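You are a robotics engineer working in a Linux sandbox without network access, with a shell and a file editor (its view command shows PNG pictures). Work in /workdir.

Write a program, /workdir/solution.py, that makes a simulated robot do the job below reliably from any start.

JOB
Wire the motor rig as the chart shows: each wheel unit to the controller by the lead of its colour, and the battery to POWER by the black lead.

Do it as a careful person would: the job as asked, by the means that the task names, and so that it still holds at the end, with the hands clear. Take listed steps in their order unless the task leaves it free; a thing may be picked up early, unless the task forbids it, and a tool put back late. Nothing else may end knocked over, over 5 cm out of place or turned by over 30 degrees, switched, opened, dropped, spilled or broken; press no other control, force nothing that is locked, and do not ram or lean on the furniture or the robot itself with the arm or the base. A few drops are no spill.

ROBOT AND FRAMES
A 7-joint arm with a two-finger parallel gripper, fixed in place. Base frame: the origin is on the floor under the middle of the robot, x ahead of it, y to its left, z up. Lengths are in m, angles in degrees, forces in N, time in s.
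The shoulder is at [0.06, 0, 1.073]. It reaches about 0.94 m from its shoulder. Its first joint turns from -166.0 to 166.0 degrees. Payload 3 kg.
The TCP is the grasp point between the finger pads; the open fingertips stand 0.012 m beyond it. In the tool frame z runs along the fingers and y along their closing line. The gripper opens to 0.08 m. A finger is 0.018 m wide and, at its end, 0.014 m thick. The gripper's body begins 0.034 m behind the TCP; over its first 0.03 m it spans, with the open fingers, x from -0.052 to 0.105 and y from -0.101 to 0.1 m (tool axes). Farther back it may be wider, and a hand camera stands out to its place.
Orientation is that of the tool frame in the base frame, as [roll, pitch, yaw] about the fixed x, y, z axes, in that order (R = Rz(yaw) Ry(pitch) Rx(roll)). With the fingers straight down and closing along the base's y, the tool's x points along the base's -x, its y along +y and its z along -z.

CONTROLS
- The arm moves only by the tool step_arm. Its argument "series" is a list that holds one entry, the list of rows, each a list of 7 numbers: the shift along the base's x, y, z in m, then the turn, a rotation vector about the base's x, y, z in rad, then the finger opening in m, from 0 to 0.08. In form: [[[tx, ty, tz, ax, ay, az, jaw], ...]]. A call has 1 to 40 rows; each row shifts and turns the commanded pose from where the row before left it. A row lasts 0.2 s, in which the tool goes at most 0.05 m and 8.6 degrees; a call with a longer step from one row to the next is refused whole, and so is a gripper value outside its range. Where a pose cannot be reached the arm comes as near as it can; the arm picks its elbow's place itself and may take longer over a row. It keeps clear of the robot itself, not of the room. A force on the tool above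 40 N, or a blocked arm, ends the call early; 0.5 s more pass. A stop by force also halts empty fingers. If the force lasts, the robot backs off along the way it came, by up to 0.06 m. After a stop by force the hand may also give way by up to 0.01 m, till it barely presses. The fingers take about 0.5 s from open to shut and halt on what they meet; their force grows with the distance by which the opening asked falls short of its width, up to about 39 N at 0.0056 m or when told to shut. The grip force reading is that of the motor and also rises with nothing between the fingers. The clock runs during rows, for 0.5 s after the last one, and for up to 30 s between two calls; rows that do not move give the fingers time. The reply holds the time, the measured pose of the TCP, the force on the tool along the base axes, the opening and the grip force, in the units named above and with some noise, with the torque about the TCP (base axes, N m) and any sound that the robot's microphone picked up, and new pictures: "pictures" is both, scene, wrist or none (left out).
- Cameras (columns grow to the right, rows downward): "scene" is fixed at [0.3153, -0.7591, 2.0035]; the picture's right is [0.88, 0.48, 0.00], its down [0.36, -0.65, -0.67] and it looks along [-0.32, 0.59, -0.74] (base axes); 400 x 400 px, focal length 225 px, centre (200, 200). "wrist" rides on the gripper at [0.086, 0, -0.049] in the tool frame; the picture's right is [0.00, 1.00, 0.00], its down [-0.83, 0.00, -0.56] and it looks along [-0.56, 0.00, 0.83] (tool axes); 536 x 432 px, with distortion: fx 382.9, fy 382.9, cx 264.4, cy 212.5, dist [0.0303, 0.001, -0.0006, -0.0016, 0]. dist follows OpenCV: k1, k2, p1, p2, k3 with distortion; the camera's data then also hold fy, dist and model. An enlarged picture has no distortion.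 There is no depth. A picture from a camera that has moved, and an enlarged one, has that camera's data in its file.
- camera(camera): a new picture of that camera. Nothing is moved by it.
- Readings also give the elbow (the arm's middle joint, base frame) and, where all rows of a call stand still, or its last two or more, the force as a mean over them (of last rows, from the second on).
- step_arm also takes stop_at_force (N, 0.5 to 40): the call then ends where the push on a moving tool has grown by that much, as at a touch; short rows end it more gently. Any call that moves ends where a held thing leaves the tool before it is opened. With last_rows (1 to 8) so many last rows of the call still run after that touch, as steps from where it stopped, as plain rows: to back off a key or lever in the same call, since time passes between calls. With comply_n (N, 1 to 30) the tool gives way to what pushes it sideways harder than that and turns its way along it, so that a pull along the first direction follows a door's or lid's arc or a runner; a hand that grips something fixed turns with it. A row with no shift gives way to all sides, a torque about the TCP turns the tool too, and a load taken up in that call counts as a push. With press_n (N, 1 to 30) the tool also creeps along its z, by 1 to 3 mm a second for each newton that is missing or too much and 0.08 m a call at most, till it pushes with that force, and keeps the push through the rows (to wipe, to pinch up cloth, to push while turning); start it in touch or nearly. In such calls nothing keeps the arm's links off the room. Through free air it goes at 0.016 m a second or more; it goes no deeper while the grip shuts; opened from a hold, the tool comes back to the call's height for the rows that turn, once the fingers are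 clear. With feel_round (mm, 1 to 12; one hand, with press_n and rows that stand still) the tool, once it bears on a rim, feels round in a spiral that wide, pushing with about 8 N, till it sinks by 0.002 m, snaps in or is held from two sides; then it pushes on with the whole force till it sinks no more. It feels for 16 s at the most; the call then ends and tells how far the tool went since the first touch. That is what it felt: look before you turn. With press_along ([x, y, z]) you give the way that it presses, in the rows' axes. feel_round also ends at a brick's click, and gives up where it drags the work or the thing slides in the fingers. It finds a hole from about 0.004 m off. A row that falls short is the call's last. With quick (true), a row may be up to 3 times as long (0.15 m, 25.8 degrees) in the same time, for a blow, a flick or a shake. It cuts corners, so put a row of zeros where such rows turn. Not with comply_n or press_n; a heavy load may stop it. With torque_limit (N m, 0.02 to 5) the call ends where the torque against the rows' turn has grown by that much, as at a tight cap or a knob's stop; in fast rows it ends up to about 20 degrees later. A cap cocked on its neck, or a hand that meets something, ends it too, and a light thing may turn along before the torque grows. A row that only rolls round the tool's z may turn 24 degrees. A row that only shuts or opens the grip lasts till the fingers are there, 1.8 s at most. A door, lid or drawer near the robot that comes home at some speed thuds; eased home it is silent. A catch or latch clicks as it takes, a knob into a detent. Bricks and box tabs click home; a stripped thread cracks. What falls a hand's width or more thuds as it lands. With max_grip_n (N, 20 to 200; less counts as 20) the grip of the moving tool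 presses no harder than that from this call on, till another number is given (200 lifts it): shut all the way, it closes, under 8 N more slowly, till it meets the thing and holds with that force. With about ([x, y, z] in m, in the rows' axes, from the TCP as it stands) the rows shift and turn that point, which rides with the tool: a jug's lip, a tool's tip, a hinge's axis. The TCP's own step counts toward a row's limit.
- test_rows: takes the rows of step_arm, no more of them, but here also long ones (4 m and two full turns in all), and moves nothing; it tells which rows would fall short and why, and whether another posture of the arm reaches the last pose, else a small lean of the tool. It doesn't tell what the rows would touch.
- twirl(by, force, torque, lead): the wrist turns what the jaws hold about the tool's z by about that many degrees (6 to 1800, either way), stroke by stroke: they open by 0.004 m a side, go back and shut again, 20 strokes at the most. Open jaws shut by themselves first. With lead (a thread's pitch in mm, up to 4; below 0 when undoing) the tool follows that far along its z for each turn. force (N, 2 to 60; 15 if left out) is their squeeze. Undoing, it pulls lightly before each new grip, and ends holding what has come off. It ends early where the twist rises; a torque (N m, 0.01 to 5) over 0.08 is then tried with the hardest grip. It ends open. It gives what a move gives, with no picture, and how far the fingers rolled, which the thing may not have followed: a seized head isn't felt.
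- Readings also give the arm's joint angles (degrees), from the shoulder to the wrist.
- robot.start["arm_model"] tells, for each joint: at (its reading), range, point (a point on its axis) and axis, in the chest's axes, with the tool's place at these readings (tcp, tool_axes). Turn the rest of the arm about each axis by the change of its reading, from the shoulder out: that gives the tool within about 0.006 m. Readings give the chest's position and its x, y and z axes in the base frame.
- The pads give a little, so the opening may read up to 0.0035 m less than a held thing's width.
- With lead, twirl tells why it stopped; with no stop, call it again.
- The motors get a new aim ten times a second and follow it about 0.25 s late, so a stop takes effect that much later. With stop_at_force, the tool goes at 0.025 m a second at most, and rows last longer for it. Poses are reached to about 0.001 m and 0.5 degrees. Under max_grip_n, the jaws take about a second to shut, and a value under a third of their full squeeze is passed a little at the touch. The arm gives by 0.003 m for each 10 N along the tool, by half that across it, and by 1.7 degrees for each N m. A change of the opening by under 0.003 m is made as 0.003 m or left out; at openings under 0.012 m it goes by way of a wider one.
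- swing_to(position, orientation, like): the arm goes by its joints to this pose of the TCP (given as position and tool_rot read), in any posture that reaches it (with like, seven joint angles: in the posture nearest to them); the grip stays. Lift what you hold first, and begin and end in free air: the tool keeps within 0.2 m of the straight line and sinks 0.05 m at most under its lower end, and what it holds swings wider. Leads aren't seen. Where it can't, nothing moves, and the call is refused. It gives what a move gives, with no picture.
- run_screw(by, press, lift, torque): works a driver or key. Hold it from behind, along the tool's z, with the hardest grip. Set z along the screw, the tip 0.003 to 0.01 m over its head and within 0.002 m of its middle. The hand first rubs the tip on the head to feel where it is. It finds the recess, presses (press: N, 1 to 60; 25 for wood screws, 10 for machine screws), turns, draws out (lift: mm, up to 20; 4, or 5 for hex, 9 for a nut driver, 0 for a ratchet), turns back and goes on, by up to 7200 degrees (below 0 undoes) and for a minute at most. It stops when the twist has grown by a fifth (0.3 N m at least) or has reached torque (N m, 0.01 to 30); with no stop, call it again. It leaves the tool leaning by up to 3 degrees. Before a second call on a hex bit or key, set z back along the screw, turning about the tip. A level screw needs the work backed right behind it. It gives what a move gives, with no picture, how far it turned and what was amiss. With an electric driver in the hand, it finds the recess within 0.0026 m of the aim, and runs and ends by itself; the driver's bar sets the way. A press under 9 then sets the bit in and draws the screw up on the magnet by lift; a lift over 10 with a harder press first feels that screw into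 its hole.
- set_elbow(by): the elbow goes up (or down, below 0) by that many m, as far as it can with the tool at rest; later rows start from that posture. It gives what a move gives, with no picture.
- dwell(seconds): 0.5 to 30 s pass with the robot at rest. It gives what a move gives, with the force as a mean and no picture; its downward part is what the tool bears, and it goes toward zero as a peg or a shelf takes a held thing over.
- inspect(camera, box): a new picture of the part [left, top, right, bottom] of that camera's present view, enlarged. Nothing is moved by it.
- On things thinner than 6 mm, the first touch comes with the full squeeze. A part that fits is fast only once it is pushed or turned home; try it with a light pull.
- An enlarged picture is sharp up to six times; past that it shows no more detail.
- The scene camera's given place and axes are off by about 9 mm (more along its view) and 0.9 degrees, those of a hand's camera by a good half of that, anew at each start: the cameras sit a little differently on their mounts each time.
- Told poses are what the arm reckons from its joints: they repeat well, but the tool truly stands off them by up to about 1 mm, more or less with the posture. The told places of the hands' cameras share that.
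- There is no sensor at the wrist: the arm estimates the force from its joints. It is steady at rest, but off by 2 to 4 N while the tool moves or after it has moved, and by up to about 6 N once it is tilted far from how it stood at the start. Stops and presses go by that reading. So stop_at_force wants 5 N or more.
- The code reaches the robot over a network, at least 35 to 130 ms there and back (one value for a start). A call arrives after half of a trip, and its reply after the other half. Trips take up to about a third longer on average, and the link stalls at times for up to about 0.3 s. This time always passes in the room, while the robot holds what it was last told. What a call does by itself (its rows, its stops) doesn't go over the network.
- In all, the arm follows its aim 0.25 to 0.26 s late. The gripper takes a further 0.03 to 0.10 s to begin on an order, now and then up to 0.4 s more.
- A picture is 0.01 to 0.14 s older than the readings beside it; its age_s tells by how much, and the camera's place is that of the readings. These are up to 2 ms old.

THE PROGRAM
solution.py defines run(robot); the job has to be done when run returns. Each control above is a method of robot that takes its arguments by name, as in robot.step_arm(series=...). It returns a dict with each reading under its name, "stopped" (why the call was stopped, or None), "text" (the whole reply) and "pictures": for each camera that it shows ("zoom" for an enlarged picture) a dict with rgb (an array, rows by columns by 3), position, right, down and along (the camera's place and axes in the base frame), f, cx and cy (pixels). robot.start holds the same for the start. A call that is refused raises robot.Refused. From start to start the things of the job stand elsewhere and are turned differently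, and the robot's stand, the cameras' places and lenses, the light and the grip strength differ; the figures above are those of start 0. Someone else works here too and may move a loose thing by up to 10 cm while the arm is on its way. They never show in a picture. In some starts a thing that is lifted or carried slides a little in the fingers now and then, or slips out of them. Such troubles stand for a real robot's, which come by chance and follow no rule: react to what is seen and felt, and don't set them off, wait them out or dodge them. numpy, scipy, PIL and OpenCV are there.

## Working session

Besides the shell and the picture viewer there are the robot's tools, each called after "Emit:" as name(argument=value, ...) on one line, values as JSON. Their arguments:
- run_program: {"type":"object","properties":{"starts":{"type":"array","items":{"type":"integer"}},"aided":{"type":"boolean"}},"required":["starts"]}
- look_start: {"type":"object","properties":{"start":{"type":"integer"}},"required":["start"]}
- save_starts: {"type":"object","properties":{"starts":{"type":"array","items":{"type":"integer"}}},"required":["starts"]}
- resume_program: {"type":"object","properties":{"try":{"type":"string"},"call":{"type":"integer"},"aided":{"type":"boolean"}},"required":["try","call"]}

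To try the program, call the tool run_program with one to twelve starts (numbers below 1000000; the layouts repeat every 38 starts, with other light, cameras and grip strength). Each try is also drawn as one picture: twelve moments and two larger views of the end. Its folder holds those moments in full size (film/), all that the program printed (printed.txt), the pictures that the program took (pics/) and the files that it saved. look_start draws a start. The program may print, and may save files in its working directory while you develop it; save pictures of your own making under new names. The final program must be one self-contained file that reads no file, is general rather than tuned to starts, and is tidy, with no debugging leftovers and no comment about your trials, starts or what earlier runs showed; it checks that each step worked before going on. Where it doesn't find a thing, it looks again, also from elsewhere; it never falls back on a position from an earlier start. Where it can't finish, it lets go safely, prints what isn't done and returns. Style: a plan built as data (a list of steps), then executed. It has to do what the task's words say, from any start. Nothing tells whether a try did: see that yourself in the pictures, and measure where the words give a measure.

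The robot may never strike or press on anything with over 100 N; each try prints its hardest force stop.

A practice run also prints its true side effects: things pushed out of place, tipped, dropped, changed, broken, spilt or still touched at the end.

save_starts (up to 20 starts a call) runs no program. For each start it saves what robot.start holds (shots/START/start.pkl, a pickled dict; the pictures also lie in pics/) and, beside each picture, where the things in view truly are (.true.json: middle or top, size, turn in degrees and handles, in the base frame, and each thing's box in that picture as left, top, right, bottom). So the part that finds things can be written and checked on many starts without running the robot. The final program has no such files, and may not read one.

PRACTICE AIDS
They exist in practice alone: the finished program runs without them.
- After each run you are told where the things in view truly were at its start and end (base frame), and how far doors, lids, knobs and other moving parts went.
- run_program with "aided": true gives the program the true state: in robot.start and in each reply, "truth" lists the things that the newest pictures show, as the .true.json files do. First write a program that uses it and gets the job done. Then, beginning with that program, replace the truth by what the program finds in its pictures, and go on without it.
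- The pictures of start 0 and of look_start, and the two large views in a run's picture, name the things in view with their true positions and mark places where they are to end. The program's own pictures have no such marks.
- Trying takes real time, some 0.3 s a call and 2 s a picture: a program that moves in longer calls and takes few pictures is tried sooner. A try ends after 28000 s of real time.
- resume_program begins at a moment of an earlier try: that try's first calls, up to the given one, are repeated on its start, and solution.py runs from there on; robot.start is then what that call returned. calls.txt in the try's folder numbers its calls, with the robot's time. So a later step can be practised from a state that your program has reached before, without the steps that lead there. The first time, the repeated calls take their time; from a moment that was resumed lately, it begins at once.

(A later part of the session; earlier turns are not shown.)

View /workdir/pics/m.png

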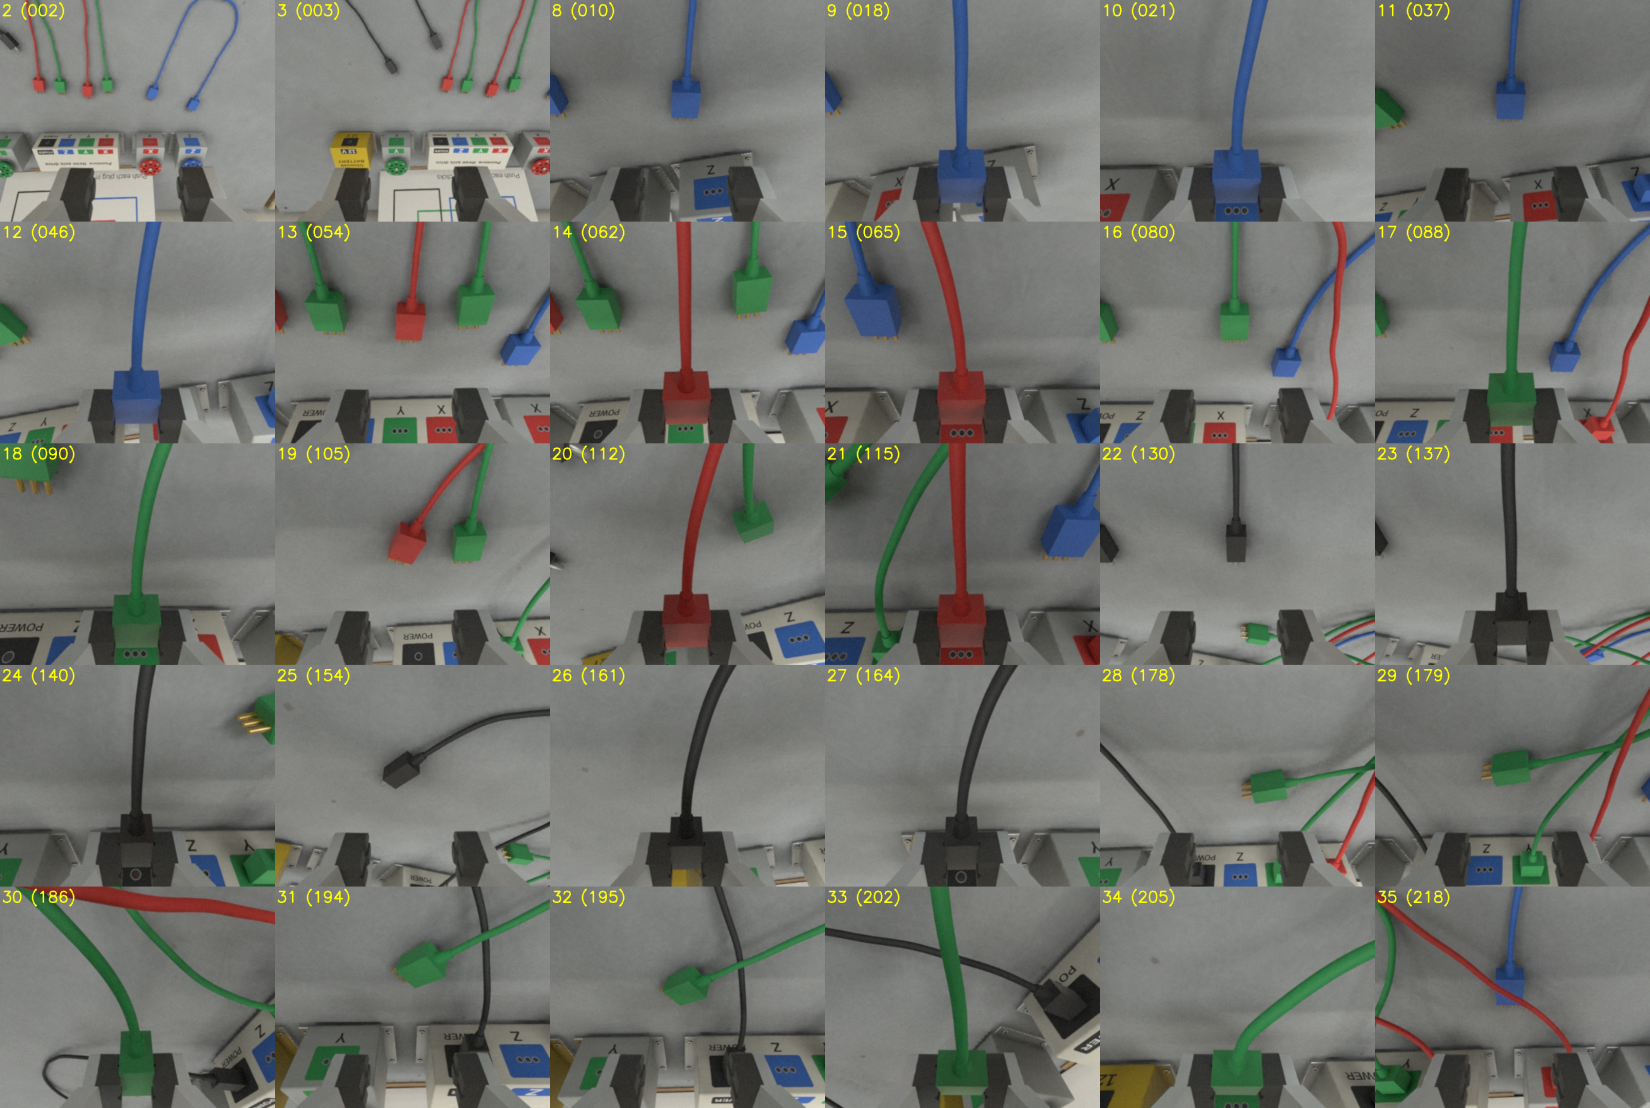

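```bash
cd /workdir; ls; ls dev dev/v1; wc -l solution.py dev/p[0-9]_*.py; cmp solution.py dev/v1/solution.py && echo same
```

```text
dev
pics
runs
shots
solution.py
start0
dev:
b.sh
ba0.py
bak3
base.py
cam.py
cmdtrack.py
drag.py
e1.py
e2.py
e3.py
e4.py
e5.py
e6.py
e6x.py
e7.py
ed.py
el.py
fl.py
held
hv.py
j.py
mkheld.py
mkres.py
mont.py
p1_head.py
p2_vision.py
p3_held.py
p4_arm.py
p5_job.py
pv.py
rec.py
replay.py
stops.py
t1.py
t10.py
t11.py
t12.py
t2.py
t3.py
t4.py
t5.py
t6.py
t7.py
t8.py
t9.py
th.py
th2.py
th3.py
v1

dev/v1:
p1_head.py
p2_vision.py
p3_held.py
p4_arm.py
p5_job.py
solution.py
  1407 solution.py
    98 dev/p1_head.py
   496 dev/p2_vision.py
   241 dev/p3_held.py
   102 dev/p4_arm.py
   470 dev/p5_job.py
  2814 total
same
```

```bash
cd /workdir/dev; cat p5_job.py
```

```text
# ---------------------------------------------------------------- the job

class Job:
    """What is known of the rig and the plugs, and the actions that the plan's steps consist of."""

    def __init__(self, robot):
        self.arm = Arm(robot)
        self.rig = None
        self.sockets = []
        self.plugs = {colour: [] for colour in COLOURS}     # loose plugs, as last seen
        self.held = None
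        self.blocked = []                                   # where the fingers did not get down to a plug
        self.tips = itertools.cycle((0, 50, -50))           # degrees by which to tip a plug that stands on edge

    def find_rig(self, attempt):
        """Look outward from above: toward bright colours if any show, else farther and farther round."""
        bearing = heading(self.arm.tool[:3, 3] - self.arm.shoulder)
        waiting = [bearing + turn for turn in (0, -35, 35, -70, 70, -105, 105, -140, 140)]
        outward = hand((0.45, 0.55, 0.38)[attempt], 0, 0.08, lean=5)
        done = []
        while waiting and len(done) < 14:
            goal = waiting.pop(0)
            if abs(goal) > 140 or any(abs(goal - other) < 8 for other in done):
                continue
            arc = np.linspace(bearing, goal, int(abs(goal - bearing) / 20) + 2)[1:]
            view = self.arm.look(*[pose(*self.arm.shoulder, yaw=a) @ outward for a in arc], jaw=LOOK_JAW, roughly=True)
            bearing = goal
            done.append(goal)
            if len(done) == 1:
                gauge_camera([view], search=True)
            self.rig = spot_controller(view)
            if self.rig is not None:
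                return
            rows, columns = np.nonzero(view.mask("red") + view.mask("green"))
            if len(rows) > 100:
                ray = view.rays([[np.median(columns), np.median(rows)]])[0]
                waiting.insert(0, heading(view.camera()[:3, 3] + 0.55 * ray - self.arm.shoulder))
        raise Trouble("the controller is nowhere to be seen")

    def survey(self, attempt):
        """Find all sockets, and measure them and the camera's seat from far and near."""
        x, y, z = ((-0.25, 0.14, 0.3), (-0.2, 0.16, 0.26), (-0.27, 0.11, 0.34))[attempt]
        far = [self.look_from(hand(x, side * y, z, lean=0)) for side in (1, -1)]
        if not gauge_camera(far, search=True):
            raise Trouble("the finger pads are not made out")
        self.rig = next((rig for rig in map(spot_controller, far) if rig is not None), self.rig)
        for reaches in ((4, 2), (3, 2)):
            self.sockets = spot_sockets(far, self.rig)
            if len(self.sockets) < 3:
                raise Trouble("the sockets are not made out")
            self.rig, _ = fit_rig(far, self.rig, self.sockets, reaches, camera_play=0.01)
        near = self.look_along_face()
        self.rig = align_rig(far + near, self.rig, self.sockets)
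        for reaches in ((5, 3), (2,)):
            gauge_camera(far + near, search=False)
            self.rig, seen = fit_rig(far + near, self.rig, self.sockets, reaches, camera_play=0.5)
        if len(self.sockets) < 2 * len(COLOURS) or seen[len(far):].max(axis=0).min() < 0.6 - 0.15 * attempt:
            raise Trouble("not all sockets are made out")
        for view in far:
            self.note_plugs(view)

    def free(self, colour):
        """The sockets of this colour that wait for a plug, from right to left."""
        return sorted((s for s in self.sockets if s.colour == colour and not s.filled), key=lambda s: s.y)

    def note_plugs(self, view, wanted=COLOURS):
        """Find the loose plugs in this picture, by colour, and remember them."""
        found = {colour: spot_plugs(view, self.rig, colour, thorough=colour in wanted)
                 for colour in COLOURS if self.free(colour)}
        for colour, plugs in found.items():
            count, known = len(self.free(colour)), self.plugs[colour]
            del plugs[count:]
            for plug in plugs:
                same = min(known, key=plug.distance, default=None)
                if same and (plug.distance(same) < 25 * MM or len(known) + len(plugs) > count):
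                    known.remove(same)
            self.plugs[colour] = (plugs + known)[:count]
        return found

    def find_plugs(self, attempt):
        """Look over the table till every loose plug has been seen."""
        lookouts = [hand(x, y, z, yaw, 0) for x, y, z, yaw in LOOKOUTS[3 * attempt:][:3]]
        while any(len(self.plugs[colour]) < len(self.free(colour)) for colour in COLOURS):
            if not lookouts:
                raise Trouble("some are not to be seen")
            self.note_plugs(self.look_from(lookouts.pop(0)))

    # ------------------------------------------------------------ moving about

    @property
    def place(self):
        """The tool's commanded pose in the rig's frame."""
        return inverse(self.rig) @ self.arm.aim

    def at_height(self, height):
        return raised(self.arm.aim, height - self.place[2, 3])

    def carry(self, *goals, **options):
        """Move the held plug slowly, and go back if it or a lead is caught."""
        start = self.arm.aim
        try:
            self.arm.move(*goals, stop_at_force=CATCH_FORCE, **options)
        except Trouble:
            self.check_grip()
            self.held.tangled = True
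            self.arm.move(start, stop_at_force=CATCH_FORCE, touching=True)
            raise

    def draw_back(self):
        """Get the held plug away from the sockets, and out from under the plugs in them or whatever held it down."""
        frame = inverse(self.rig) @ self.arm.tool @ self.held.frame
        outline = apply(frame, grid([-23, 23], [-7, 7], [0]) * MM)
        on_table = frame[2, 3] < -BODY_HEIGHT
        way = outline[:, 0].max() + 10 * MM
        if any(socket.filled and np.abs(outline[:, 1] - socket.y).min() < 25 * MM for socket in self.sockets):
            way += BODY_LENGTH + SLEEVE_LENGTH
        if on_table and self.held.tangled:
            way = max(way, 40 * MM)
        if way > 4 * MM:
            self.arm.move(shifted(self.arm.tool, self.rig[:3, :3] @ [-way, 0, 2 * MM * on_table]), step=4 * MM)

    def rise(self):
        """Go straight up to where the hand is above the rig and the leads."""
        if self.place[2, 3] > TRAVEL_HEIGHT - 3 * MM:
            return
        if self.held is None:
            self.arm.move(self.at_height(TRAVEL_HEIGHT), stop_at_force=2 * CATCH_FORCE)
        else:
            self.draw_back()
            self.carry(self.at_height(TRAVEL_HEIGHT))

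    def lower(self, goal, force):
        """Go down, gently at the end, and tell whether the hand got there before it met this force."""
        near = self.arm.aim[2, 3] < goal[2, 3] + 20 * MM
        if near or self.arm.move(raised(goal, 18 * MM), stop_at_force=CATCH_FORCE, touching=True):
            self.arm.move(goal, step=2.5 * MM, stop_at_force=force, touching=True)
        return self.arm.aim[2, 3] < goal[2, 3] + 2 * MM

    def look_from(self, place, roughly=True):
        self.rise()
        self.arm.lift_elbow()
        return self.arm.look(self.rig @ place, jaw=LOOK_JAW, roughly=roughly)

    def look_at_face(self, y):
        return self.look_from(hand(-0.05, y, 0.085), roughly=False)

    def look_along_face(self):
        ys = [socket.y for socket in self.sockets]
        return [self.look_at_face(y) for y in np.linspace(min(ys) + 0.055, max(ys) - 0.055, 4)]

    def obstacles(self, but=None):
        loose = [plug for plugs in self.plugs.values() for plug in plugs if plug is not but]
        return obstacles(self.sockets, loose)

    # ------------------------------------------------------------ fetching a plug

    def plug_for(self, socket):
        """The left plug of a lead is for its left socket, so that the lead gets no twist."""
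        plugs = sorted(self.plugs[socket.colour], key=lambda plug: plug.y)
        return plugs[min(self.free(socket.colour).index(socket), len(plugs) - 1)] if plugs else None

    def forecast(self):
        plugs = {socket: self.plug_for(socket) for socket in self.sockets if not socket.filled}
        return Forecast(self.sockets, {s: plug.frame if plug else s.seat for s, plug in plugs.items()})

    def locate(self, socket):
        """Get a close look at the plug for this socket; search the table if it is not where it was."""
        colour = socket.colour
        lookouts = [hand(x, np.clip(socket.y + y, -0.42, 0.42), z, yaw, 0) for x, y, z, yaw in LOOKOUTS]
        for turn in (1, 0, -1) * 2:
            # Both ends have to be seen to tell left from right; later on, any loose end will do.
            while lookouts and len(self.plugs[colour]) < (len(self.free(colour)) if len(lookouts) > 4 else 1):
                self.note_plugs(self.look_from(lookouts.pop(0)), [colour])
            plug = self.plug_for(socket)
            if plug is None:
                break
            over = pose(plug.x, plug.y, yaw=turn * np.clip(plug.yaw, -45, 45))
            self.plugs[colour].remove(plug)
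            view = self.look_from(over @ hand(-0.01, 0, TRAVEL_HEIGHT))
            found = self.note_plugs(view, [colour])[colour]
            for seen in found:
                if seen.distance(plug) < 20 * MM:
                    return seen, view
            self.plugs[colour] = found
        raise Trouble(f"no loose {colour} plug is to be seen")

    def lean_for(self, socket):
        """Toward the end of its reach the arm needs the wrist farther back."""
        distance = np.linalg.norm(apply(self.rig, [0, socket.y, 0]) - self.arm.shoulder)
        return LEAN + np.clip((distance - 0.865) / (3.3 * MM), 0, 9)

    def take(self, socket, frame, grasp, jaw):
        """Come down from above and shut the fingers on the plug that is at frame."""
        above = raised(self.rig @ grasp, TRAVEL_HEIGHT - grasp[2, 3])
        self.arm.move(above, jaw=jaw, step=0.02)
        if self.lower(self.rig @ grasp, force=7):
            self.arm.grip(0.0)
            if not self.dropped:
                self.held = Held(socket, inverse(self.arm.tool) @ self.rig @ frame, above)
                self.blocked = []
                return
        else:
            self.blocked = [grasp[:2, 3], *self.blocked[:1]]
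        self.let_go()
        raise Trouble("the fingers missed the plug")

    def choose_grasp(self, socket, plug, attempt):
        """The best grasp where the fingers have not been blocked; every third time they open wider."""
        best = None
        for grasp, jaw in grasps(plug, self.obstacles(but=plug), self.lean_for(socket), (7, 7, 12)[attempt % 3] * MM):
            best = best or (grasp, jaw)
            if all(np.linalg.norm(grasp[:2, 3] - place) > 6 * MM for place in self.blocked):
                return grasp, jaw
        if best is None:
            self.drag_out(plug)
            raise Trouble("the hand had no room at the plug")
        return best

    def drag_out(self, plug):
        """Draw a plug away from the rig, with the tips of the shut fingers set lightly on it or on its lead."""
        spots = apply(plug.frame, np.outer([0, 12, -12, -35, -55], [MM, 0, 0]))
        places = [hand(min(x, -18 * MM), y, 15 * MM - SOCKET_HEIGHT) for x, y, _ in spots]
        place = next((p for p in places if clearance(p, 0.0, self.obstacles(but=plug)) > 0), None)
        if place is not None:
            self.arm.move(raised(self.rig @ place, TRAVEL_HEIGHT - place[2, 3]), jaw=0.0, rest=3)
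            self.lower(self.rig @ place, force=5)
            self.arm.move(shifted(self.arm.aim, -60 * MM * self.rig[:3, 0]), step=4 * MM, press_n=5, touching=True)
            self.let_go()

    def pick(self, socket, attempt):
        """Take the plug for this socket, lift it, and see whether it alone has come along."""
        plug, view = self.locate(socket)
        forecast = self.forecast()
        buried = attempt < 3 and forecast.risk(socket, forecast.places) > 0.5 and overhung(view, self.rig, plug)
        self.take(socket, plug.frame, *self.choose_grasp(socket, plug, attempt))
        self.plugs[plug.colour].remove(plug)
        arm, held = self.arm, self.held
        self.rise()
        view = arm.look()
        self.check_grip()
        excess = arm.opening + PAD_GIVE - BODY_WIDTH[plug.colour]
        held.on_edge = excess < -4 * MM
        held.tangled = buried or held.covered(view) or (abs(excess) > MM and not held.on_edge)

    @property
    def dropped(self):
        return self.arm.opening < BODY_HEIGHT - 4 * MM

    def check_grip(self):
        if self.dropped:
            raise Trouble("the plug slipped out of the fingers")

    def note_release(self):
        """Remember that the plug is to be looked for under the hand."""
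        frame = inverse(self.rig) @ self.arm.tool @ self.held.frame
        plug = Plug(self.held.colour, min(frame[0, 3], -30 * MM), frame[1, 3], heading(frame[:3, 0]))
        self.plugs[plug.colour].insert(0, plug)

    def let_go(self):
        """Open and rise. A lead that is caught on a finger falls off above the place where it was caught."""
        arm, held, self.held = self.arm, self.held, None
        arm.grip(min(arm.opening + 8 * MM, 0.08))
        top = self.at_height(max(TRAVEL_HEIGHT, self.place[2, 3]) + 10 * MM)
        free = arm.move(top, stop_at_force=7, touching=True)
        if held is not None and (held.tangled or held.on_edge or not free):
            arm.move(held.origin, jaw=LOOK_JAW, rest=2, stop_at_force=CATCH_FORCE, touching=True)
            arm.move(raised(arm.aim, 50 * MM), stop_at_force=CATCH_FORCE, touching=True)
        self.rise()

    def resting_place(self, cables, height):
        """The tool's pose that puts the held plug down clear of the leads and these cables, pointing at the rig."""
        held, blocks, forecast = self.held, self.obstacles(), self.forecast()
        here = self.place[:2, 3]
        side = 2 * forecast.pairs[held.colour].index(held.socket) - 1
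        yaw = 0 if held.forward else -110 * side
        tip = next(self.tips) if held.on_edge else 0

        def cost(spot):
            way = np.linalg.norm(spot - here)
            return (forecast.drawback(held.socket, pose(*spot), cables) + 2 * way + abs(spot[1] - held.socket.y)
                    + 2 * (held.tangled and way < 50 * MM))

        spots = sorted(grid(np.arange(-0.21, -0.045, 0.02), here[1] + np.arange(-0.12, 0.121, 0.012)), key=cost)
        places = [pose(x, y, height, yaw, 0, tip) @ hand(0, 0, 0) for x, y in spots]
        return next((place for place in places if clearance(place, 0.04, blocks, solid=True) > 0), places[0])

    def lay_down(self, cables=()):
        """Put the held plug down at a good place or, if it cannot be carried there, where it is.

        A plug that is held on edge is tipped and let go a little above the table, so that it comes to lie flat.
        """
        height = REST_HEIGHT + (48 if self.held.on_edge else 1) * MM
        with suppress(Trouble):
            self.check_grip()
            self.rise()
            self.carry(raised(self.rig @ self.resting_place(cables, height), TRAVEL_HEIGHT - height))
        if not self.dropped:
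            self.lower(self.at_height(height), force=6)
        self.note_release()
        self.let_go()

    # ------------------------------------------------------------ plugging in

    def before(self, socket, depth, z=0.0):
        """The tool's pose that puts the ends of the held plug's pins this deep into the socket."""
        return self.rig @ pose(depth, socket.y, z) @ inverse(self.held.tip)

    def depth(self):
        return (inverse(self.rig) @ self.arm.tool @ self.held.tip)[0, 3]

    def present(self, socket):
        """Bring the plug before its socket and measure, against the table, how it sits in the fingers."""
        arm, held = self.arm, self.held
        self.rise()
        self.carry(self.before(socket, -45 * MM, z=30 * MM), self.before(socket, -45 * MM, z=8 * MM))
        arm.look()
        self.check_grip()
        view = arm.zoom(apply(held.frame, grid([-18, 18], [-14, 14], [-16, 13]) * MM))
        held.values, share = fit_held(view, held.colour, held.values)
        if share < 0.55:
            raise Trouble("the plug in the fingers is not made out")
        home = inverse(self.rig) @ self.before(socket, PIN_LENGTH[held.colour] - 1.5 * MM)
        if clearance(home, arm.opening, self.obstacles()) < 0 or held.values[2] < -16 * MM:
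            raise Trouble("the plug has slid too far in the fingers")

    def push(self, steps, limit, to_click=True):
        """Push on by these steps (mm) till the force is over the limit, or the plug clicks."""
        arm, inward = self.arm, self.rig[:3, 0]
        for step in steps:
            if -arm.force @ inward > limit or (to_click and "snap" in arm.sounds):
                return
            arm.move(shifted(arm.aim, step * MM * inward), step=1.2 * MM, rest=2, touching=True)
            self.check_grip()

    def insert(self, socket):
        """Plug in; where the pins bear on the rim, feel round for the holes."""
        arm = self.arm
        for radius in (3, 5):
            self.present(socket)
            self.carry(self.before(socket, -9 * MM), rest=1)
            for depth in (-4.5, -1.5):
                arm.move(self.before(socket, depth * MM), step=4 * MM, rest=1)
            arm.sounds.discard("snap")
            self.push([5], PUSH_LIMIT)
            if self.depth() < 1.3 * MM:
                arm.move(shifted(arm.tool, -MM * self.rig[:3, 0]), step=2 * MM, touching=True)
                arm.move(rest=2, press_n=9, feel_round=radius, press_along=self.rig[:3, 0].tolist(), touching=True)
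            if self.depth() > 1.3 * MM:
                self.push([3, 3, 2.5, 2, 2, 2, 2], PUSH_LIMIT)
            if "snap" in arm.sounds:
                return self.leave_in(socket)
        raise Trouble("the plug does not click in")

    def leave_in(self, socket):
        """Seat the plug against the panel, ease off and let go."""
        self.push([2, 2], SEAT_FORCE, to_click=False)
        self.arm.move(shifted(self.arm.tool, MM * self.rig[:3, 0]), step=2 * MM, touching=True)
        socket.filled = True
        self.let_go()

    def press_home(self, socket, gap):
        """Take hold of a plug that is partly in, and push it all the way."""
        frame = pose(-gap) @ socket.seat
        grasp = frame @ hand(-3 * MM, 0, GRIP_HEIGHT - 2 * MM, lean=self.lean_for(socket))
        self.take(socket, frame, grasp, BODY_WIDTH[socket.colour] + 9 * MM)
        self.arm.sounds.discard("snap")
        self.push([2] * 9, PUSH_LIMIT)
        self.leave_in(socket)

    def empty_hand(self):
        if self.held is not None:
            self.lay_down()
        self.rise()

    def move_aside(self, socket, cables, attempt):
        """Put the plug for this socket where these cables will not come to lie."""
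        self.empty_hand()
        self.pick(socket, attempt)
        self.lay_down(cables)

    def connect(self, socket, attempt):
        """Fetch the plug and plug it in."""
        self.empty_hand()
        socket.filled = False
        if "pop" in self.arm.sounds:
            self.review()
        gap = gap_at(self.look_at_face(socket.y), self.rig, socket) if socket.tried else None
        if gap is not None:
            return self.press_home(socket, max(gap, 0.0))
        self.pick(socket, attempt)
        if self.held.tangled:
            raise Trouble("the plug has to be freed from another lead first")
        if self.held.on_edge or not self.held.forward:
            raise Trouble("the plug has to be turned first")
        socket.tried = True
        self.insert(socket)

    def review(self):
        """Look which plugs are still home; more strictly if one has been heard to come loose."""
        limit = (1.5 if "pop" in self.arm.sounds else 2.4) * MM
        self.arm.sounds.discard("pop")
        views = self.look_along_face()
        for socket in self.sockets:
            view = min(views, key=lambda view: abs((inverse(self.rig) @ view.tool)[1, 3] - socket.y))
            if socket.filled and not is_home(view, self.rig, socket, limit):
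                socket.filled = is_home(self.look_at_face(socket.y), self.rig, socket, limit)

    def check(self, attempt):
        self.empty_hand()
        self.review()
        if not all(socket.filled for socket in self.sockets):
            raise Trouble("not every plug is home")

    def withdraw(self, attempt):
        self.empty_hand()
        self.arm.move(self.rig @ hand(-0.2, 0, 0.3, lean=0), jaw=LOOK_JAW)


# ---------------------------------------------------------------- the plan

@dataclass
class Step:
    name: str
    action: Callable    # is told how many attempts went before, and raises Trouble if it does not work
    attempts: int = 3
    vital: bool = False     # the steps after it cannot do without it


def survey_plan(job):
    return [Step("find the rig", job.find_rig, vital=True),
            Step("measure the sockets", job.survey, vital=True),
            Step("find the plugs", job.find_plugs)]


def wiring_plan(job):
    forecast = job.forecast()
    order = forecast.order()
    moves = list(forecast.moves_aside(order))
    plan = []
    for turn, socket in enumerate(order):
        plan += [Step(f"move aside the {other}", partial(job.move_aside, other, cables))
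                 for other, when, cables in moves if when == turn]
        plan.append(Step(f"connect the {socket}", partial(job.connect, socket), ATTEMPTS))
    return plan + [Step("check the wiring", job.check, attempts=1, vital=True)]


def execute(plan, robot):
    """Take the steps in turn, each anew after a mishap. Tells whether the vital ones worked."""
    for step in plan:
        for attempt in range(step.attempts):
            try:
                step.action(attempt)
                break
            except (Trouble, robot.Refused) as trouble:
                print(f"{step.name}: {trouble}")
        else:
            if step.vital:
                return False
    return True


def run(robot):
    job = Job(robot)
    if not execute(survey_plan(job), robot):
        print("Not done: no lead is plugged in.")
        return
    wired = any(execute(wiring_plan(job), robot) for _ in range(ROUNDS))
    execute([Step("take the hand away", job.withdraw)], robot)
    missing = [f"the {socket}" for socket in job.sockets if not socket.filled]
    print("The rig is wired." if wired else f"Not done: {', '.join(missing) or 'the last check'}.")
```

```bash
cd /workdir/dev; cat p1_head.py p3_held.py p4_arm.py
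```

```text
"""Wire the motor rig: every lead joins the two sockets of its colour.

Poses are 4 x 4 matrices. The rig's frame has its origin amid the controller's
sockets, x into their face, y to the left and z up. A plug's frame has its origin
in the middle of the plug's body and x along the pins.
"""
import itertools
from contextlib import suppress
from dataclasses import dataclass, replace
from functools import cached_property, lru_cache, partial
from typing import Callable

import cv2
import numpy as np
from scipy import ndimage
from scipy.optimize import least_squares
from scipy.spatial.transform import Rotation

MM = 0.001
COLOURS = ("red", "green", "blue", "black")

# The parts.
PANEL = (36 * MM, 28 * MM)      # coloured field round each socket
SOCKET_PITCH = 46 * MM          # on the controller
SOCKET_HEIGHT = 40 * MM         # above the table
BODY_LENGTH = 26 * MM
BODY_HEIGHT = 14 * MM
BODY_WIDTH = {"red": 20 * MM, "green": 20 * MM, "blue": 20 * MM, "black": 14 * MM}
PIN_LENGTH = {"red": 9 * MM, "green": 9 * MM, "blue": 9 * MM, "black": 9.5 * MM}
SLEEVE_LENGTH = 10 * MM         # strain relief behind the body
LEAD_LENGTH = 0.45

# The hand.
LEAN = 10.0                     # degrees by which the fingers point toward the pins
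LOOK_JAW = 40 * MM
PAD_GIVE = 0.9 * MM             # the opening reads this much less than a held plug's width
GRIP_HEIGHT = 11 * MM           # TCP above the plug's middle: the fingertips stay above leads on the table
TRAVEL_HEIGHT = 42 * MM         # TCP above the sockets
REST_HEIGHT = GRIP_HEIGHT + BODY_HEIGHT / 2 - SOCKET_HEIGHT     # TCP with the plug on the table
PUSH_LIMIT = 23.0               # N, till the click
SEAT_FORCE = 13.0               # N, after the click
CATCH_FORCE = 12.0              # N: the hand, the plug or a lead is caught on something
ATTEMPTS = 6                    # for one plug
ROUNDS = 3                      # of plugging in and checking

# Places from which to search for a plug: x, y from its socket, z and heading.
LOOKOUTS = [(-0.17, 0, 0.25, 0), (-0.22, 0.2, 0.25, 0), (-0.22, -0.2, 0.25, 0), (-0.05, 0, 0.1, 0),
            (-0.1, 0.15, 0.14, 20), (-0.1, -0.15, 0.14, -20), (-0.1, 0.3, 0.14, 0), (-0.1, -0.3, 0.14, 0),
            (-0.3, 0, 0.25, 0)]


class Trouble(Exception):
    """A step did not work."""


# ---------------------------------------------------------------- geometry

def pose(x=0.0, y=0.0, z=0.0, yaw=0.0, pitch=0.0, roll=0.0):
    frame = np.eye(4)
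    frame[:3, :3] = Rotation.from_euler("xyz", [roll, pitch, yaw], degrees=True).as_matrix()
    frame[:3, 3] = x, y, z
    return frame


def hand(x, y, z, yaw=0.0, lean=LEAN):
    """Tool pose with the fingers down and the camera looking along the heading yaw."""
    return pose(x, y, z, yaw, 180.0 - lean)


inverse = np.linalg.inv


def apply(frame, points):
    return np.asarray(points) @ frame[:3, :3].T + frame[:3, 3]


def shifted(frame, shift):
    moved = frame.copy()
    moved[:3, 3] += shift
    return moved


def raised(frame, height):
    return shifted(frame, [0.0, 0.0, height])


def turn_between(start, end):
    return Rotation.from_matrix(end[:3, :3] @ start[:3, :3].T).as_rotvec()


def heading(vector):
    return np.degrees(np.arctan2(vector[1], vector[0]))


def grid(*axes):
    return np.array(list(itertools.product(*axes)), float)


# ---------------------------------------------------------------- the plug in the fingers

def held_edges(colour):
    """The edges of a plug's body that the camera sees between the fingers."""
    a, b, c = BODY_LENGTH / 2 / MM, BODY_WIDTH[colour] / 2 / MM, BODY_HEIGHT / 2 / MM - 0.07
    half = MM * np.array([
        [[-a, 4.2, -c], [-a, b - 0.5, -c]],         # back face, below
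        [[-a, 0, c], [-a, b - 1.2, c]],             # back face, above
        [[-a, b, 0.4 - c], [-a, b, 2.2 - c]],       # back face, side
        [[-a, b, 2.2 - c], [-a, b, 4.2 - c]],
        [[-a, b, 0], [-a, b, c - 2.5]],
        [[a - 0.4, 0, c], [a - 0.4, b - 2.5, c]],   # front, above
    ])
    return np.r_[half, half * [1, -1, 1]]


def hold_frame(x, y, z, tilt, yaw=0.0, roll=0.0):
    """A plug in the tool's frame, from its place and nose-down tilt with the hand at its usual lean."""
    return inverse(hand(0, 0, 0)) @ pose(x, y, z, yaw, tilt, roll)


def fit_held(view, colour, guess):
    """Measure how the plug sits in the fingers: hold_frame's values, and the share of its edges that fit."""
    edges = held_edges(colour)
    rear = edges[:, 0, 0] < 0
    level = view.tool @ inverse(hand(0, 0, 0))
    free = np.array([1, 0, 1, 1, 0, 0])     # the pads hold the other values at zero

    def strengths(tried, gap, used=rear):
        turns = Rotation.from_euler("xyz", tried[:, [5, 3, 4]], degrees=True).as_matrix()
        points = np.einsum("nij,ekj->neki", turns, edges[used]) + tried[:, None, None, :3]
        return np.log1p(np.linalg.norm(contrast(view, view.project(level, points), gap), axis=-1) / 2).sum(axis=1)

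    def refine(start, doubt, reaches, used):
        return fit_edges([view], lambda v, p: v.project(v.tool @ hold_frame(*p), edges[used]), start,
                         [3 * MM, 0.3 * MM, 3 * MM, doubt, 0.2, 1.5], reaches, noise=0.5, prior=start * free)

    steps = np.arange(-7, 7.1, 0.5) * MM
    tried = guess * free + grid(2 * steps[4:-4], [0], steps, np.arange(-36, 37, 4), [0], [0])
    score = strengths(tried, 5)
    starts = [np.array(guess)]
    for _ in range(3):
        starts.append(tried[np.argmax(score)])
        score[np.all(np.abs(tried - starts[-1])[:, :4] < [2.5 * MM, 1, 2.5 * MM, 10], axis=1)] = 0
    fits = []
    for best, credit in zip(starts, (1.5, 0, 0, 0)):
        for size, gap in ((1.0, 3), (0.4, 1.5)):
            steps = np.arange(-3, 3.1) * size
            few = steps[2:-2]
            tried = best + grid(0.5 * MM * steps, 0.25 * MM * few, 0.4 * MM * steps, 1.5 * steps, [0], 2 * few)
            best = tried[np.argmax(strengths(tried, gap))]
        best, seen = refine(best, 10, (2.5, 2), rear)
        shown = view.holds(view.project(view.tool @ hold_frame(*best), edges[rear]), 4).all(axis=1)
        merit = strengths(best[None], 1.2)[0] + credit - abs(best[3] - guess[3]) / 15
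        fits.append((merit, best, seen.sum() / max(shown.sum(), 5)))
    _, best, share = max(fits, key=lambda fit: fit[0])

    # The back face alone gives the tilt to a few degrees; the front edge, or else the known tilt, settles it.
    likely = 0.3 * best[3] + 0.7 * guess[3] if abs(best[3] - guess[3]) < 4.5 else best[3]
    corner = edges[0, 0] * [1, 0, 1]
    pivot = best[:3] + apply(pose(pitch=best[3]), corner)
    tried = np.array([[*(pivot - apply(pose(pitch=tilt), corner)), tilt, *best[4:]]
                      for tilt in likely + np.arange(-5, 5.1, 0.25)])
    score = np.maximum(strengths(tried, 1.5, ~rear), 3.0) - ((tried[:, 3] - likely) / 4) ** 2
    return refine(tried[np.argmax(score)], 1.0, (4, 2.5), ~rear | (edges[:, 0, 1] != 0))[0], share


class Held:
    """The plug in the fingers, which square it up between their pads."""

    def __init__(self, socket, frame, origin):
        level = hand(0, 0, 0) @ frame
        tilt = -np.degrees(np.arcsin(level[2, 0]))
        self.forward = level[0, 0] > 0      # the pins point away from the camera
        self.values = np.array([level[0, 3], 0, level[2, 3], tilt, 0 if self.forward else 180, 0])
        self.socket = socket
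        self.colour = socket.colour
        self.origin = origin                # the tool's pose above where it was taken
        self.on_edge = False
        self.tangled = False                # another lead is between the fingers too

    @property
    def frame(self):
        return hold_frame(*self.values)

    @property
    def tip(self):
        return self.frame @ pose(BODY_LENGTH / 2 + PIN_LENGTH[self.colour])

    def covered(self, view):
        """Whether another lead lies over the plug, or a coloured one across the fingers."""
        width = BODY_WIDTH[self.colour]
        top = grid(np.linspace(-0.5, 0.3, 9) * BODY_LENGTH, np.linspace(-0.4, 0.4, 17) * width, [BODY_HEIGHT / 2])
        pad = grid([9], np.arange(2, 11), np.arange(-8, 5)) * MM + [0, width / 2, 0]
        coloured = np.max([view.colours[colour] for colour in COLOURS[:3]], axis=0).astype(np.float32)
        return max(sample(view.other_leads(self.colour), view.project(view.tool @ self.frame, top)).mean(),
                   sample(coloured, view.project(view.tool, np.r_[pad, pad * [1, -1, 1]])).mean()) > 0.05


# ---------------------------------------------------------------- room for the hand

def obstacles(sockets, plugs):
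    """What stands on the table, as blocks: the frame at the middle of the top, half length and half width."""
    ys = [socket.y for socket in sockets]
    middle, half = (max(ys) + min(ys)) / 2, (max(ys) - min(ys)) / 2
    blocks = [(pose(0.05, middle, 21 * MM), 0.05, half + 0.05),     # the units
              (pose(0.27, middle, 0.4), 0.2, 1.0)]                  # the chart behind them
    for socket in sockets:
        if socket.unit == "wheel unit":
            blocks.append((pose(0.045, socket.y, 39 * MM), 0.024, 0.024))
        if socket.filled:
            blocks.append((raised(socket.seat, 8 * MM), BODY_LENGTH / 2, BODY_WIDTH[socket.colour] / 2))
            blocks.append((pose(-BODY_LENGTH, socket.y, 5 * MM), SLEEVE_LENGTH, 3 * MM))
    for plug in plugs:
        blocks.append((raised(plug.frame, plug.section[1] / 2), BODY_LENGTH / 2, plug.section[0] / 2))
        blocks.append((raised(plug.frame, 4 * MM), BODY_LENGTH / 2 + SLEEVE_LENGTH, 5 * MM))
    return blocks


def clearance(tool, jaw, blocks, solid=False):
    """Least height of the hand above the table and the blocks. With solid, the gap between the fingers counts."""
    across = np.linspace(-101, 101, 21)
    finger = np.r_[grid([-9, 0, 9], [0, 5, 10, 14], [12]), grid([-10.5, 0, 10.5], [0, 9, 18], [-5]),
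                   grid([-10.5, 0, 10.5], [22, 27], [-17])] * MM + [0, jaw / 2, 0]
    parts = [finger, finger * [1, -1, 1],
             grid([-19, 0, 19], across, [-34]) * MM, grid([-28, 28], across, [-60]) * MM,
             grid([-52, -40], across[5:-5], [-46]) * MM, grid([45, 75, 105], across[5:-5], [-34]) * MM]
    if solid:
        parts.append(grid(np.linspace(-0.03, 0.03, 7), np.linspace(-jaw / 2, jaw / 2, 7), [0.008]))
    points = apply(tool, np.concatenate(parts))
    least = points[:, 2].min() + SOCKET_HEIGHT
    for frame, *half in blocks:
        local = apply(inverse(frame), points)
        least = local[np.all(np.abs(local[:, :2]) < np.add(half, 2 * MM), axis=1), 2].min(initial=least)
    return least


def grasps(plug, blocks, best_lean, best_spare):
    """The ways to take the plug that leave the hand room, the squarest first: the tool's pose and the opening."""
    best_tip = np.clip(plug.roll, -16, 16) if abs(plug.roll) < 60 else 0
    choices = [
        {0: 0, 180: 40},                                            # from behind or from the front
        {0: 0, 6: 2, -6: 2, 12: 5, -12: 5, 17: 9, -17: 9},          # turned against the plug
        {tip: abs(tip - best_tip) for tip in range(-16, 17, 4)},    # tipped to the side
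        {best_lean: 0, best_lean + 6: 2, best_lean - 4: 3, best_lean - 8: 5},
        {GRIP_HEIGHT: 0, GRIP_HEIGHT + 3.5 * MM: 12},
        {-2 * MM: 0, -6 * MM: 3, -11 * MM: 14, 8 * MM: 14},         # along the plug
        {best_spare: 0, 5 * MM: 1.5},                               # spare opening
    ]
    for way in sorted(itertools.product(*choices), key=lambda way: sum(c[k] for c, k in zip(choices, way))):
        side, twist, tip, lean, above, along, spare = way
        tool = plug.frame @ pose(along, roll=tip - plug.roll) @ hand(0, 0, above, side + twist, lean)
        jaw = plug.section[0] + spare + 22 * MM * np.radians(abs(twist)) + 14 * MM * np.radians(abs(tip - best_tip))
        if abs(heading(-tool[:3, 0])) < 125 and clearance(tool, jaw, blocks) > MM:
            yield tool, jaw


# ---------------------------------------------------------------- the order of the work

def lead_shape(right, left):
    """Points along a springy lead, from the plug at one frame to the plug at the other."""
    start, end = (apply(frame, [-BODY_LENGTH / 2, 0, 0])[:2] for frame in (right, left))
    along = (np.arange(45) + 0.5) / 45
    even = np.radians((heading(right[:3, 0]) + 180) * (1 - along) + heading(left[:3, 0]) * along)

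    def points(bends):
        angles = even + np.sin(np.pi * np.outer(along, [1, 2])) @ bends
        return start + np.cumsum(np.c_[np.cos(angles), np.sin(angles)], axis=0) * LEAD_LENGTH / len(along)

    bends = least_squares(lambda bends: points(bends)[-1] - end, [0.0, 0.0]).x
    return np.vstack([right[:2, 3], start, points(bends), left[:2, 3]])


def crowding(frame, cable):
    """From 0 to 1: how likely the fingers are to catch this cable when they take the plug at frame."""
    spine = apply(frame, np.outer([-20, -10, 0, 10], [MM, 0, 0]))[:, :2]
    return 1 / (1 + (np.linalg.norm(cable[:, None] - spine, axis=2).min() / (24 * MM)) ** 4)


class Forecast:
    """Foresees where the leads will lie, from the frame of the loose plug for each free socket.

    A stage of the work is given as the set of sockets that are still waiting.
    """

    def __init__(self, sockets, places):
        self.places = places
        self.pairs = {c: sorted((s for s in sockets if s.colour == c), key=lambda s: s.y) for c in COLOURS}
        self.shapes = {}

    def ends(self, colour, waiting):
        return {s: self.places[s] if s in waiting else s.seat for s in self.pairs[colour]}

    def cable(self, colour, waiting):
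        key = (colour, *(s in waiting for s in self.pairs[colour]))
        if key not in self.shapes:
            self.shapes[key] = lead_shape(*self.ends(colour, waiting).values())
        return self.shapes[key]

    def other_cables(self, socket, waiting):
        return [self.cable(colour, waiting) for colour in COLOURS if colour != socket.colour]

    def risk(self, socket, waiting):
        """How much other leads are in the way at this socket's plug; those that lie flat count less."""
        place = self.places[socket]
        lifted = 2.0 if place[0, 3] > -70 * MM else 1.0
        return sum((0.35 if set(pair) <= set(waiting) else lifted) * crowding(place, self.cable(colour, waiting))
                   for colour, pair in self.pairs.items() if colour != socket.colour)

    def order(self):
        """The order of the free sockets in which the leads are least in each other's way."""
        def cost(socket, waiting):
            right, left = self.ends(socket.colour, waiting - {socket}).values()
            crossing = np.clip(1 - (left - right)[1, 3] / (60 * MM), 0, 1)
            risk = self.risk(socket, waiting)
            return crossing + min(risk, 0.6 + 0.1 * risk)

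        @lru_cache(maxsize=None)
        def best(waiting):
            ways = [(cost(s, waiting) + best(waiting - {s})[0], [s] + best(waiting - {s})[1])
                    for s in self.places if s in waiting]
            return min(ways, key=lambda way: way[0], default=(0.0, []))

        return best(frozenset(self.places))[1]

    def moves_aside(self, order):
        """For each plug that would get buried: its socket, the turn before which to move it, and the cables to shun."""
        for turn, socket in enumerate(order):
            risks = [self.risk(socket, order[earlier:]) - 0.01 * earlier for earlier in range(turn + 1)]
            if risks[-1] > min(risks) + 0.4:
                yield socket, np.argmin(risks), self.other_cables(socket, order[turn:])

    def drawback(self, socket, frame, cables):
        """How ill a spot suits this socket's plug: on a lead, its own lead on a plug, or that lead out of shape."""
        right, left = {**self.ends(socket.colour, self.places), socket: frame}.values()
        span, own = (left - right)[:2, 3], lead_shape(right, left)
        return (sum(crowding(frame, cable) for cable in self.other_cables(socket, self.places) + list(cables))
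                + 0.6 * sum(crowding(place, own) for s, place in self.places.items() if s.colour != socket.colour)
                + np.abs(span - np.clip(span, [-0.08, 0.07], [0.08, 0.28])) @ [3, 8])


# ---------------------------------------------------------------- the arm

class Arm:
    """Moves the tool to poses, and keeps track of the pose that the robot is commanded to."""

    def __init__(self, robot):
        self.robot = robot
        self.reading = robot.start
        self.shoulder = np.array(robot.start["chest position"]) + robot.start["arm_model"]["point"][0]
        self.mount = Mount()
        self.aim = self.tool
        self.aim_count = 1      # readings that the estimate of the commanded pose rests on
        self.jaw = min(self.opening, 0.08)
        self.sounds = set()
        self.last_view = None

    @property
    def tool(self):
        return pose(*self.reading["position"], *self.reading["tool_rot"][::-1])

    @property
    def opening(self):
        return self.reading["gripper_width"]

    @property
    def force(self):
        return np.array(self.reading.get("mean force", self.reading["contact_force"]))

    def rows(self, goals, step):
        rows = []
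        for start, end in zip([self.aim, *goals], goals):
            shift, turn = end[:3, 3] - start[:3, 3], turn_between(start, end)
            count = int(max(np.linalg.norm(shift) / step, np.degrees(np.linalg.norm(turn)) / 8)) + 1
            rows += [[*(shift / count).tolist(), *(turn / count).tolist(), float(self.jaw)]] * count
        return rows

    def move(self, *goals, jaw=None, step=0.04, rest=0, look=False, touching=False, roughly=False, **options):
        """Go through these poses, then rest for some rows.

        A move that is meant to be touching tells whether nothing stopped it; any other must not be stopped,
        and has to arrive unless it is only meant roughly.
        """
        if jaw is not None:
            self.jaw = jaw
        rows = self.rows(goals, step) + [[0.0] * 6 + [float(self.jaw)]] * rest
        for first in range(0, len(rows), 40):
            if look and first + 40 >= len(rows):
                options["pictures"] = "wrist"
            self.reading = self.robot.step_arm(series=[rows[first:first + 40]], **options)
            self.sounds |= {sound for sound in ("snap", "pop") if sound in str(self.reading.get("heard"))}
            if self.reading["stopped"]:
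                break
        if self.reading["stopped"] or "press_n" in options:
            self.aim, self.aim_count = self.tool, 0
            if not touching:
                raise Trouble(f"the arm was {self.reading['stopped']}")
        else:
            self.aim = goals[-1].copy() if goals else self.aim
            if touching:
                self.aim_count = min(self.aim_count, 2)
            elif goals:
                self.track()
                if not roughly and np.linalg.norm((self.tool - goals[-1])[:3, 3]) > 8 * MM:
                    raise Trouble("the hand did not get there")
        return not self.reading["stopped"]

    def track(self):
        """In free air the tool scatters round the commanded pose, so the readings are averaged."""
        shift, turn = (self.tool - self.aim)[:3, 3], turn_between(self.aim, self.tool)
        lost = np.linalg.norm(shift) > 1.6 * MM or np.degrees(np.linalg.norm(turn)) > 1.0
        self.aim_count = 1 if lost else min(self.aim_count + 1, 6)
        self.aim = shifted(self.aim, shift / self.aim_count)
        self.aim[:3, :3] = Rotation.from_rotvec(turn / self.aim_count).as_matrix() @ self.aim[:3, :3]

    def lift_elbow(self):
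        """The elbow wanders aside over many moves, till joints come to their ends."""
        outward, elbow = (np.array(self.reading[part]) - self.shoulder for part in ("position", "elbow"))
        if abs(np.cross(outward, elbow)[2]) > 0.09 * np.linalg.norm(outward[:2]):
            self.reading = self.robot.set_elbow(by=0.3)
            self.aim_count = 0

    def grip(self, jaw):
        self.move(jaw=jaw, rest=2, touching=True)

    def look(self, *goals, **options):
        self.move(*goals, rest=2, look=True, **options)
        view = View(self.reading["pictures"]["wrist"], self.mount, self.opening)
        if len(self.mount.samples) < 6:
            self.mount.note(self.tool, view.told)
        self.last_view = view
        return view

    def zoom(self, points):
        """An enlarged picture of these points of the tool's frame."""
        view = self.last_view
        pixels = view.project(view.tool, points)
        low = np.clip(pixels.min(axis=0), 0, view.size - 60)
        high = np.clip(pixels.max(axis=0), low + 60, view.size)
        reply = self.robot.inspect(camera="wrist", box=[int(v) for v in (*low, *high)])
        return View(reply["pictures"]["zoom"], self.mount, self.opening)
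```

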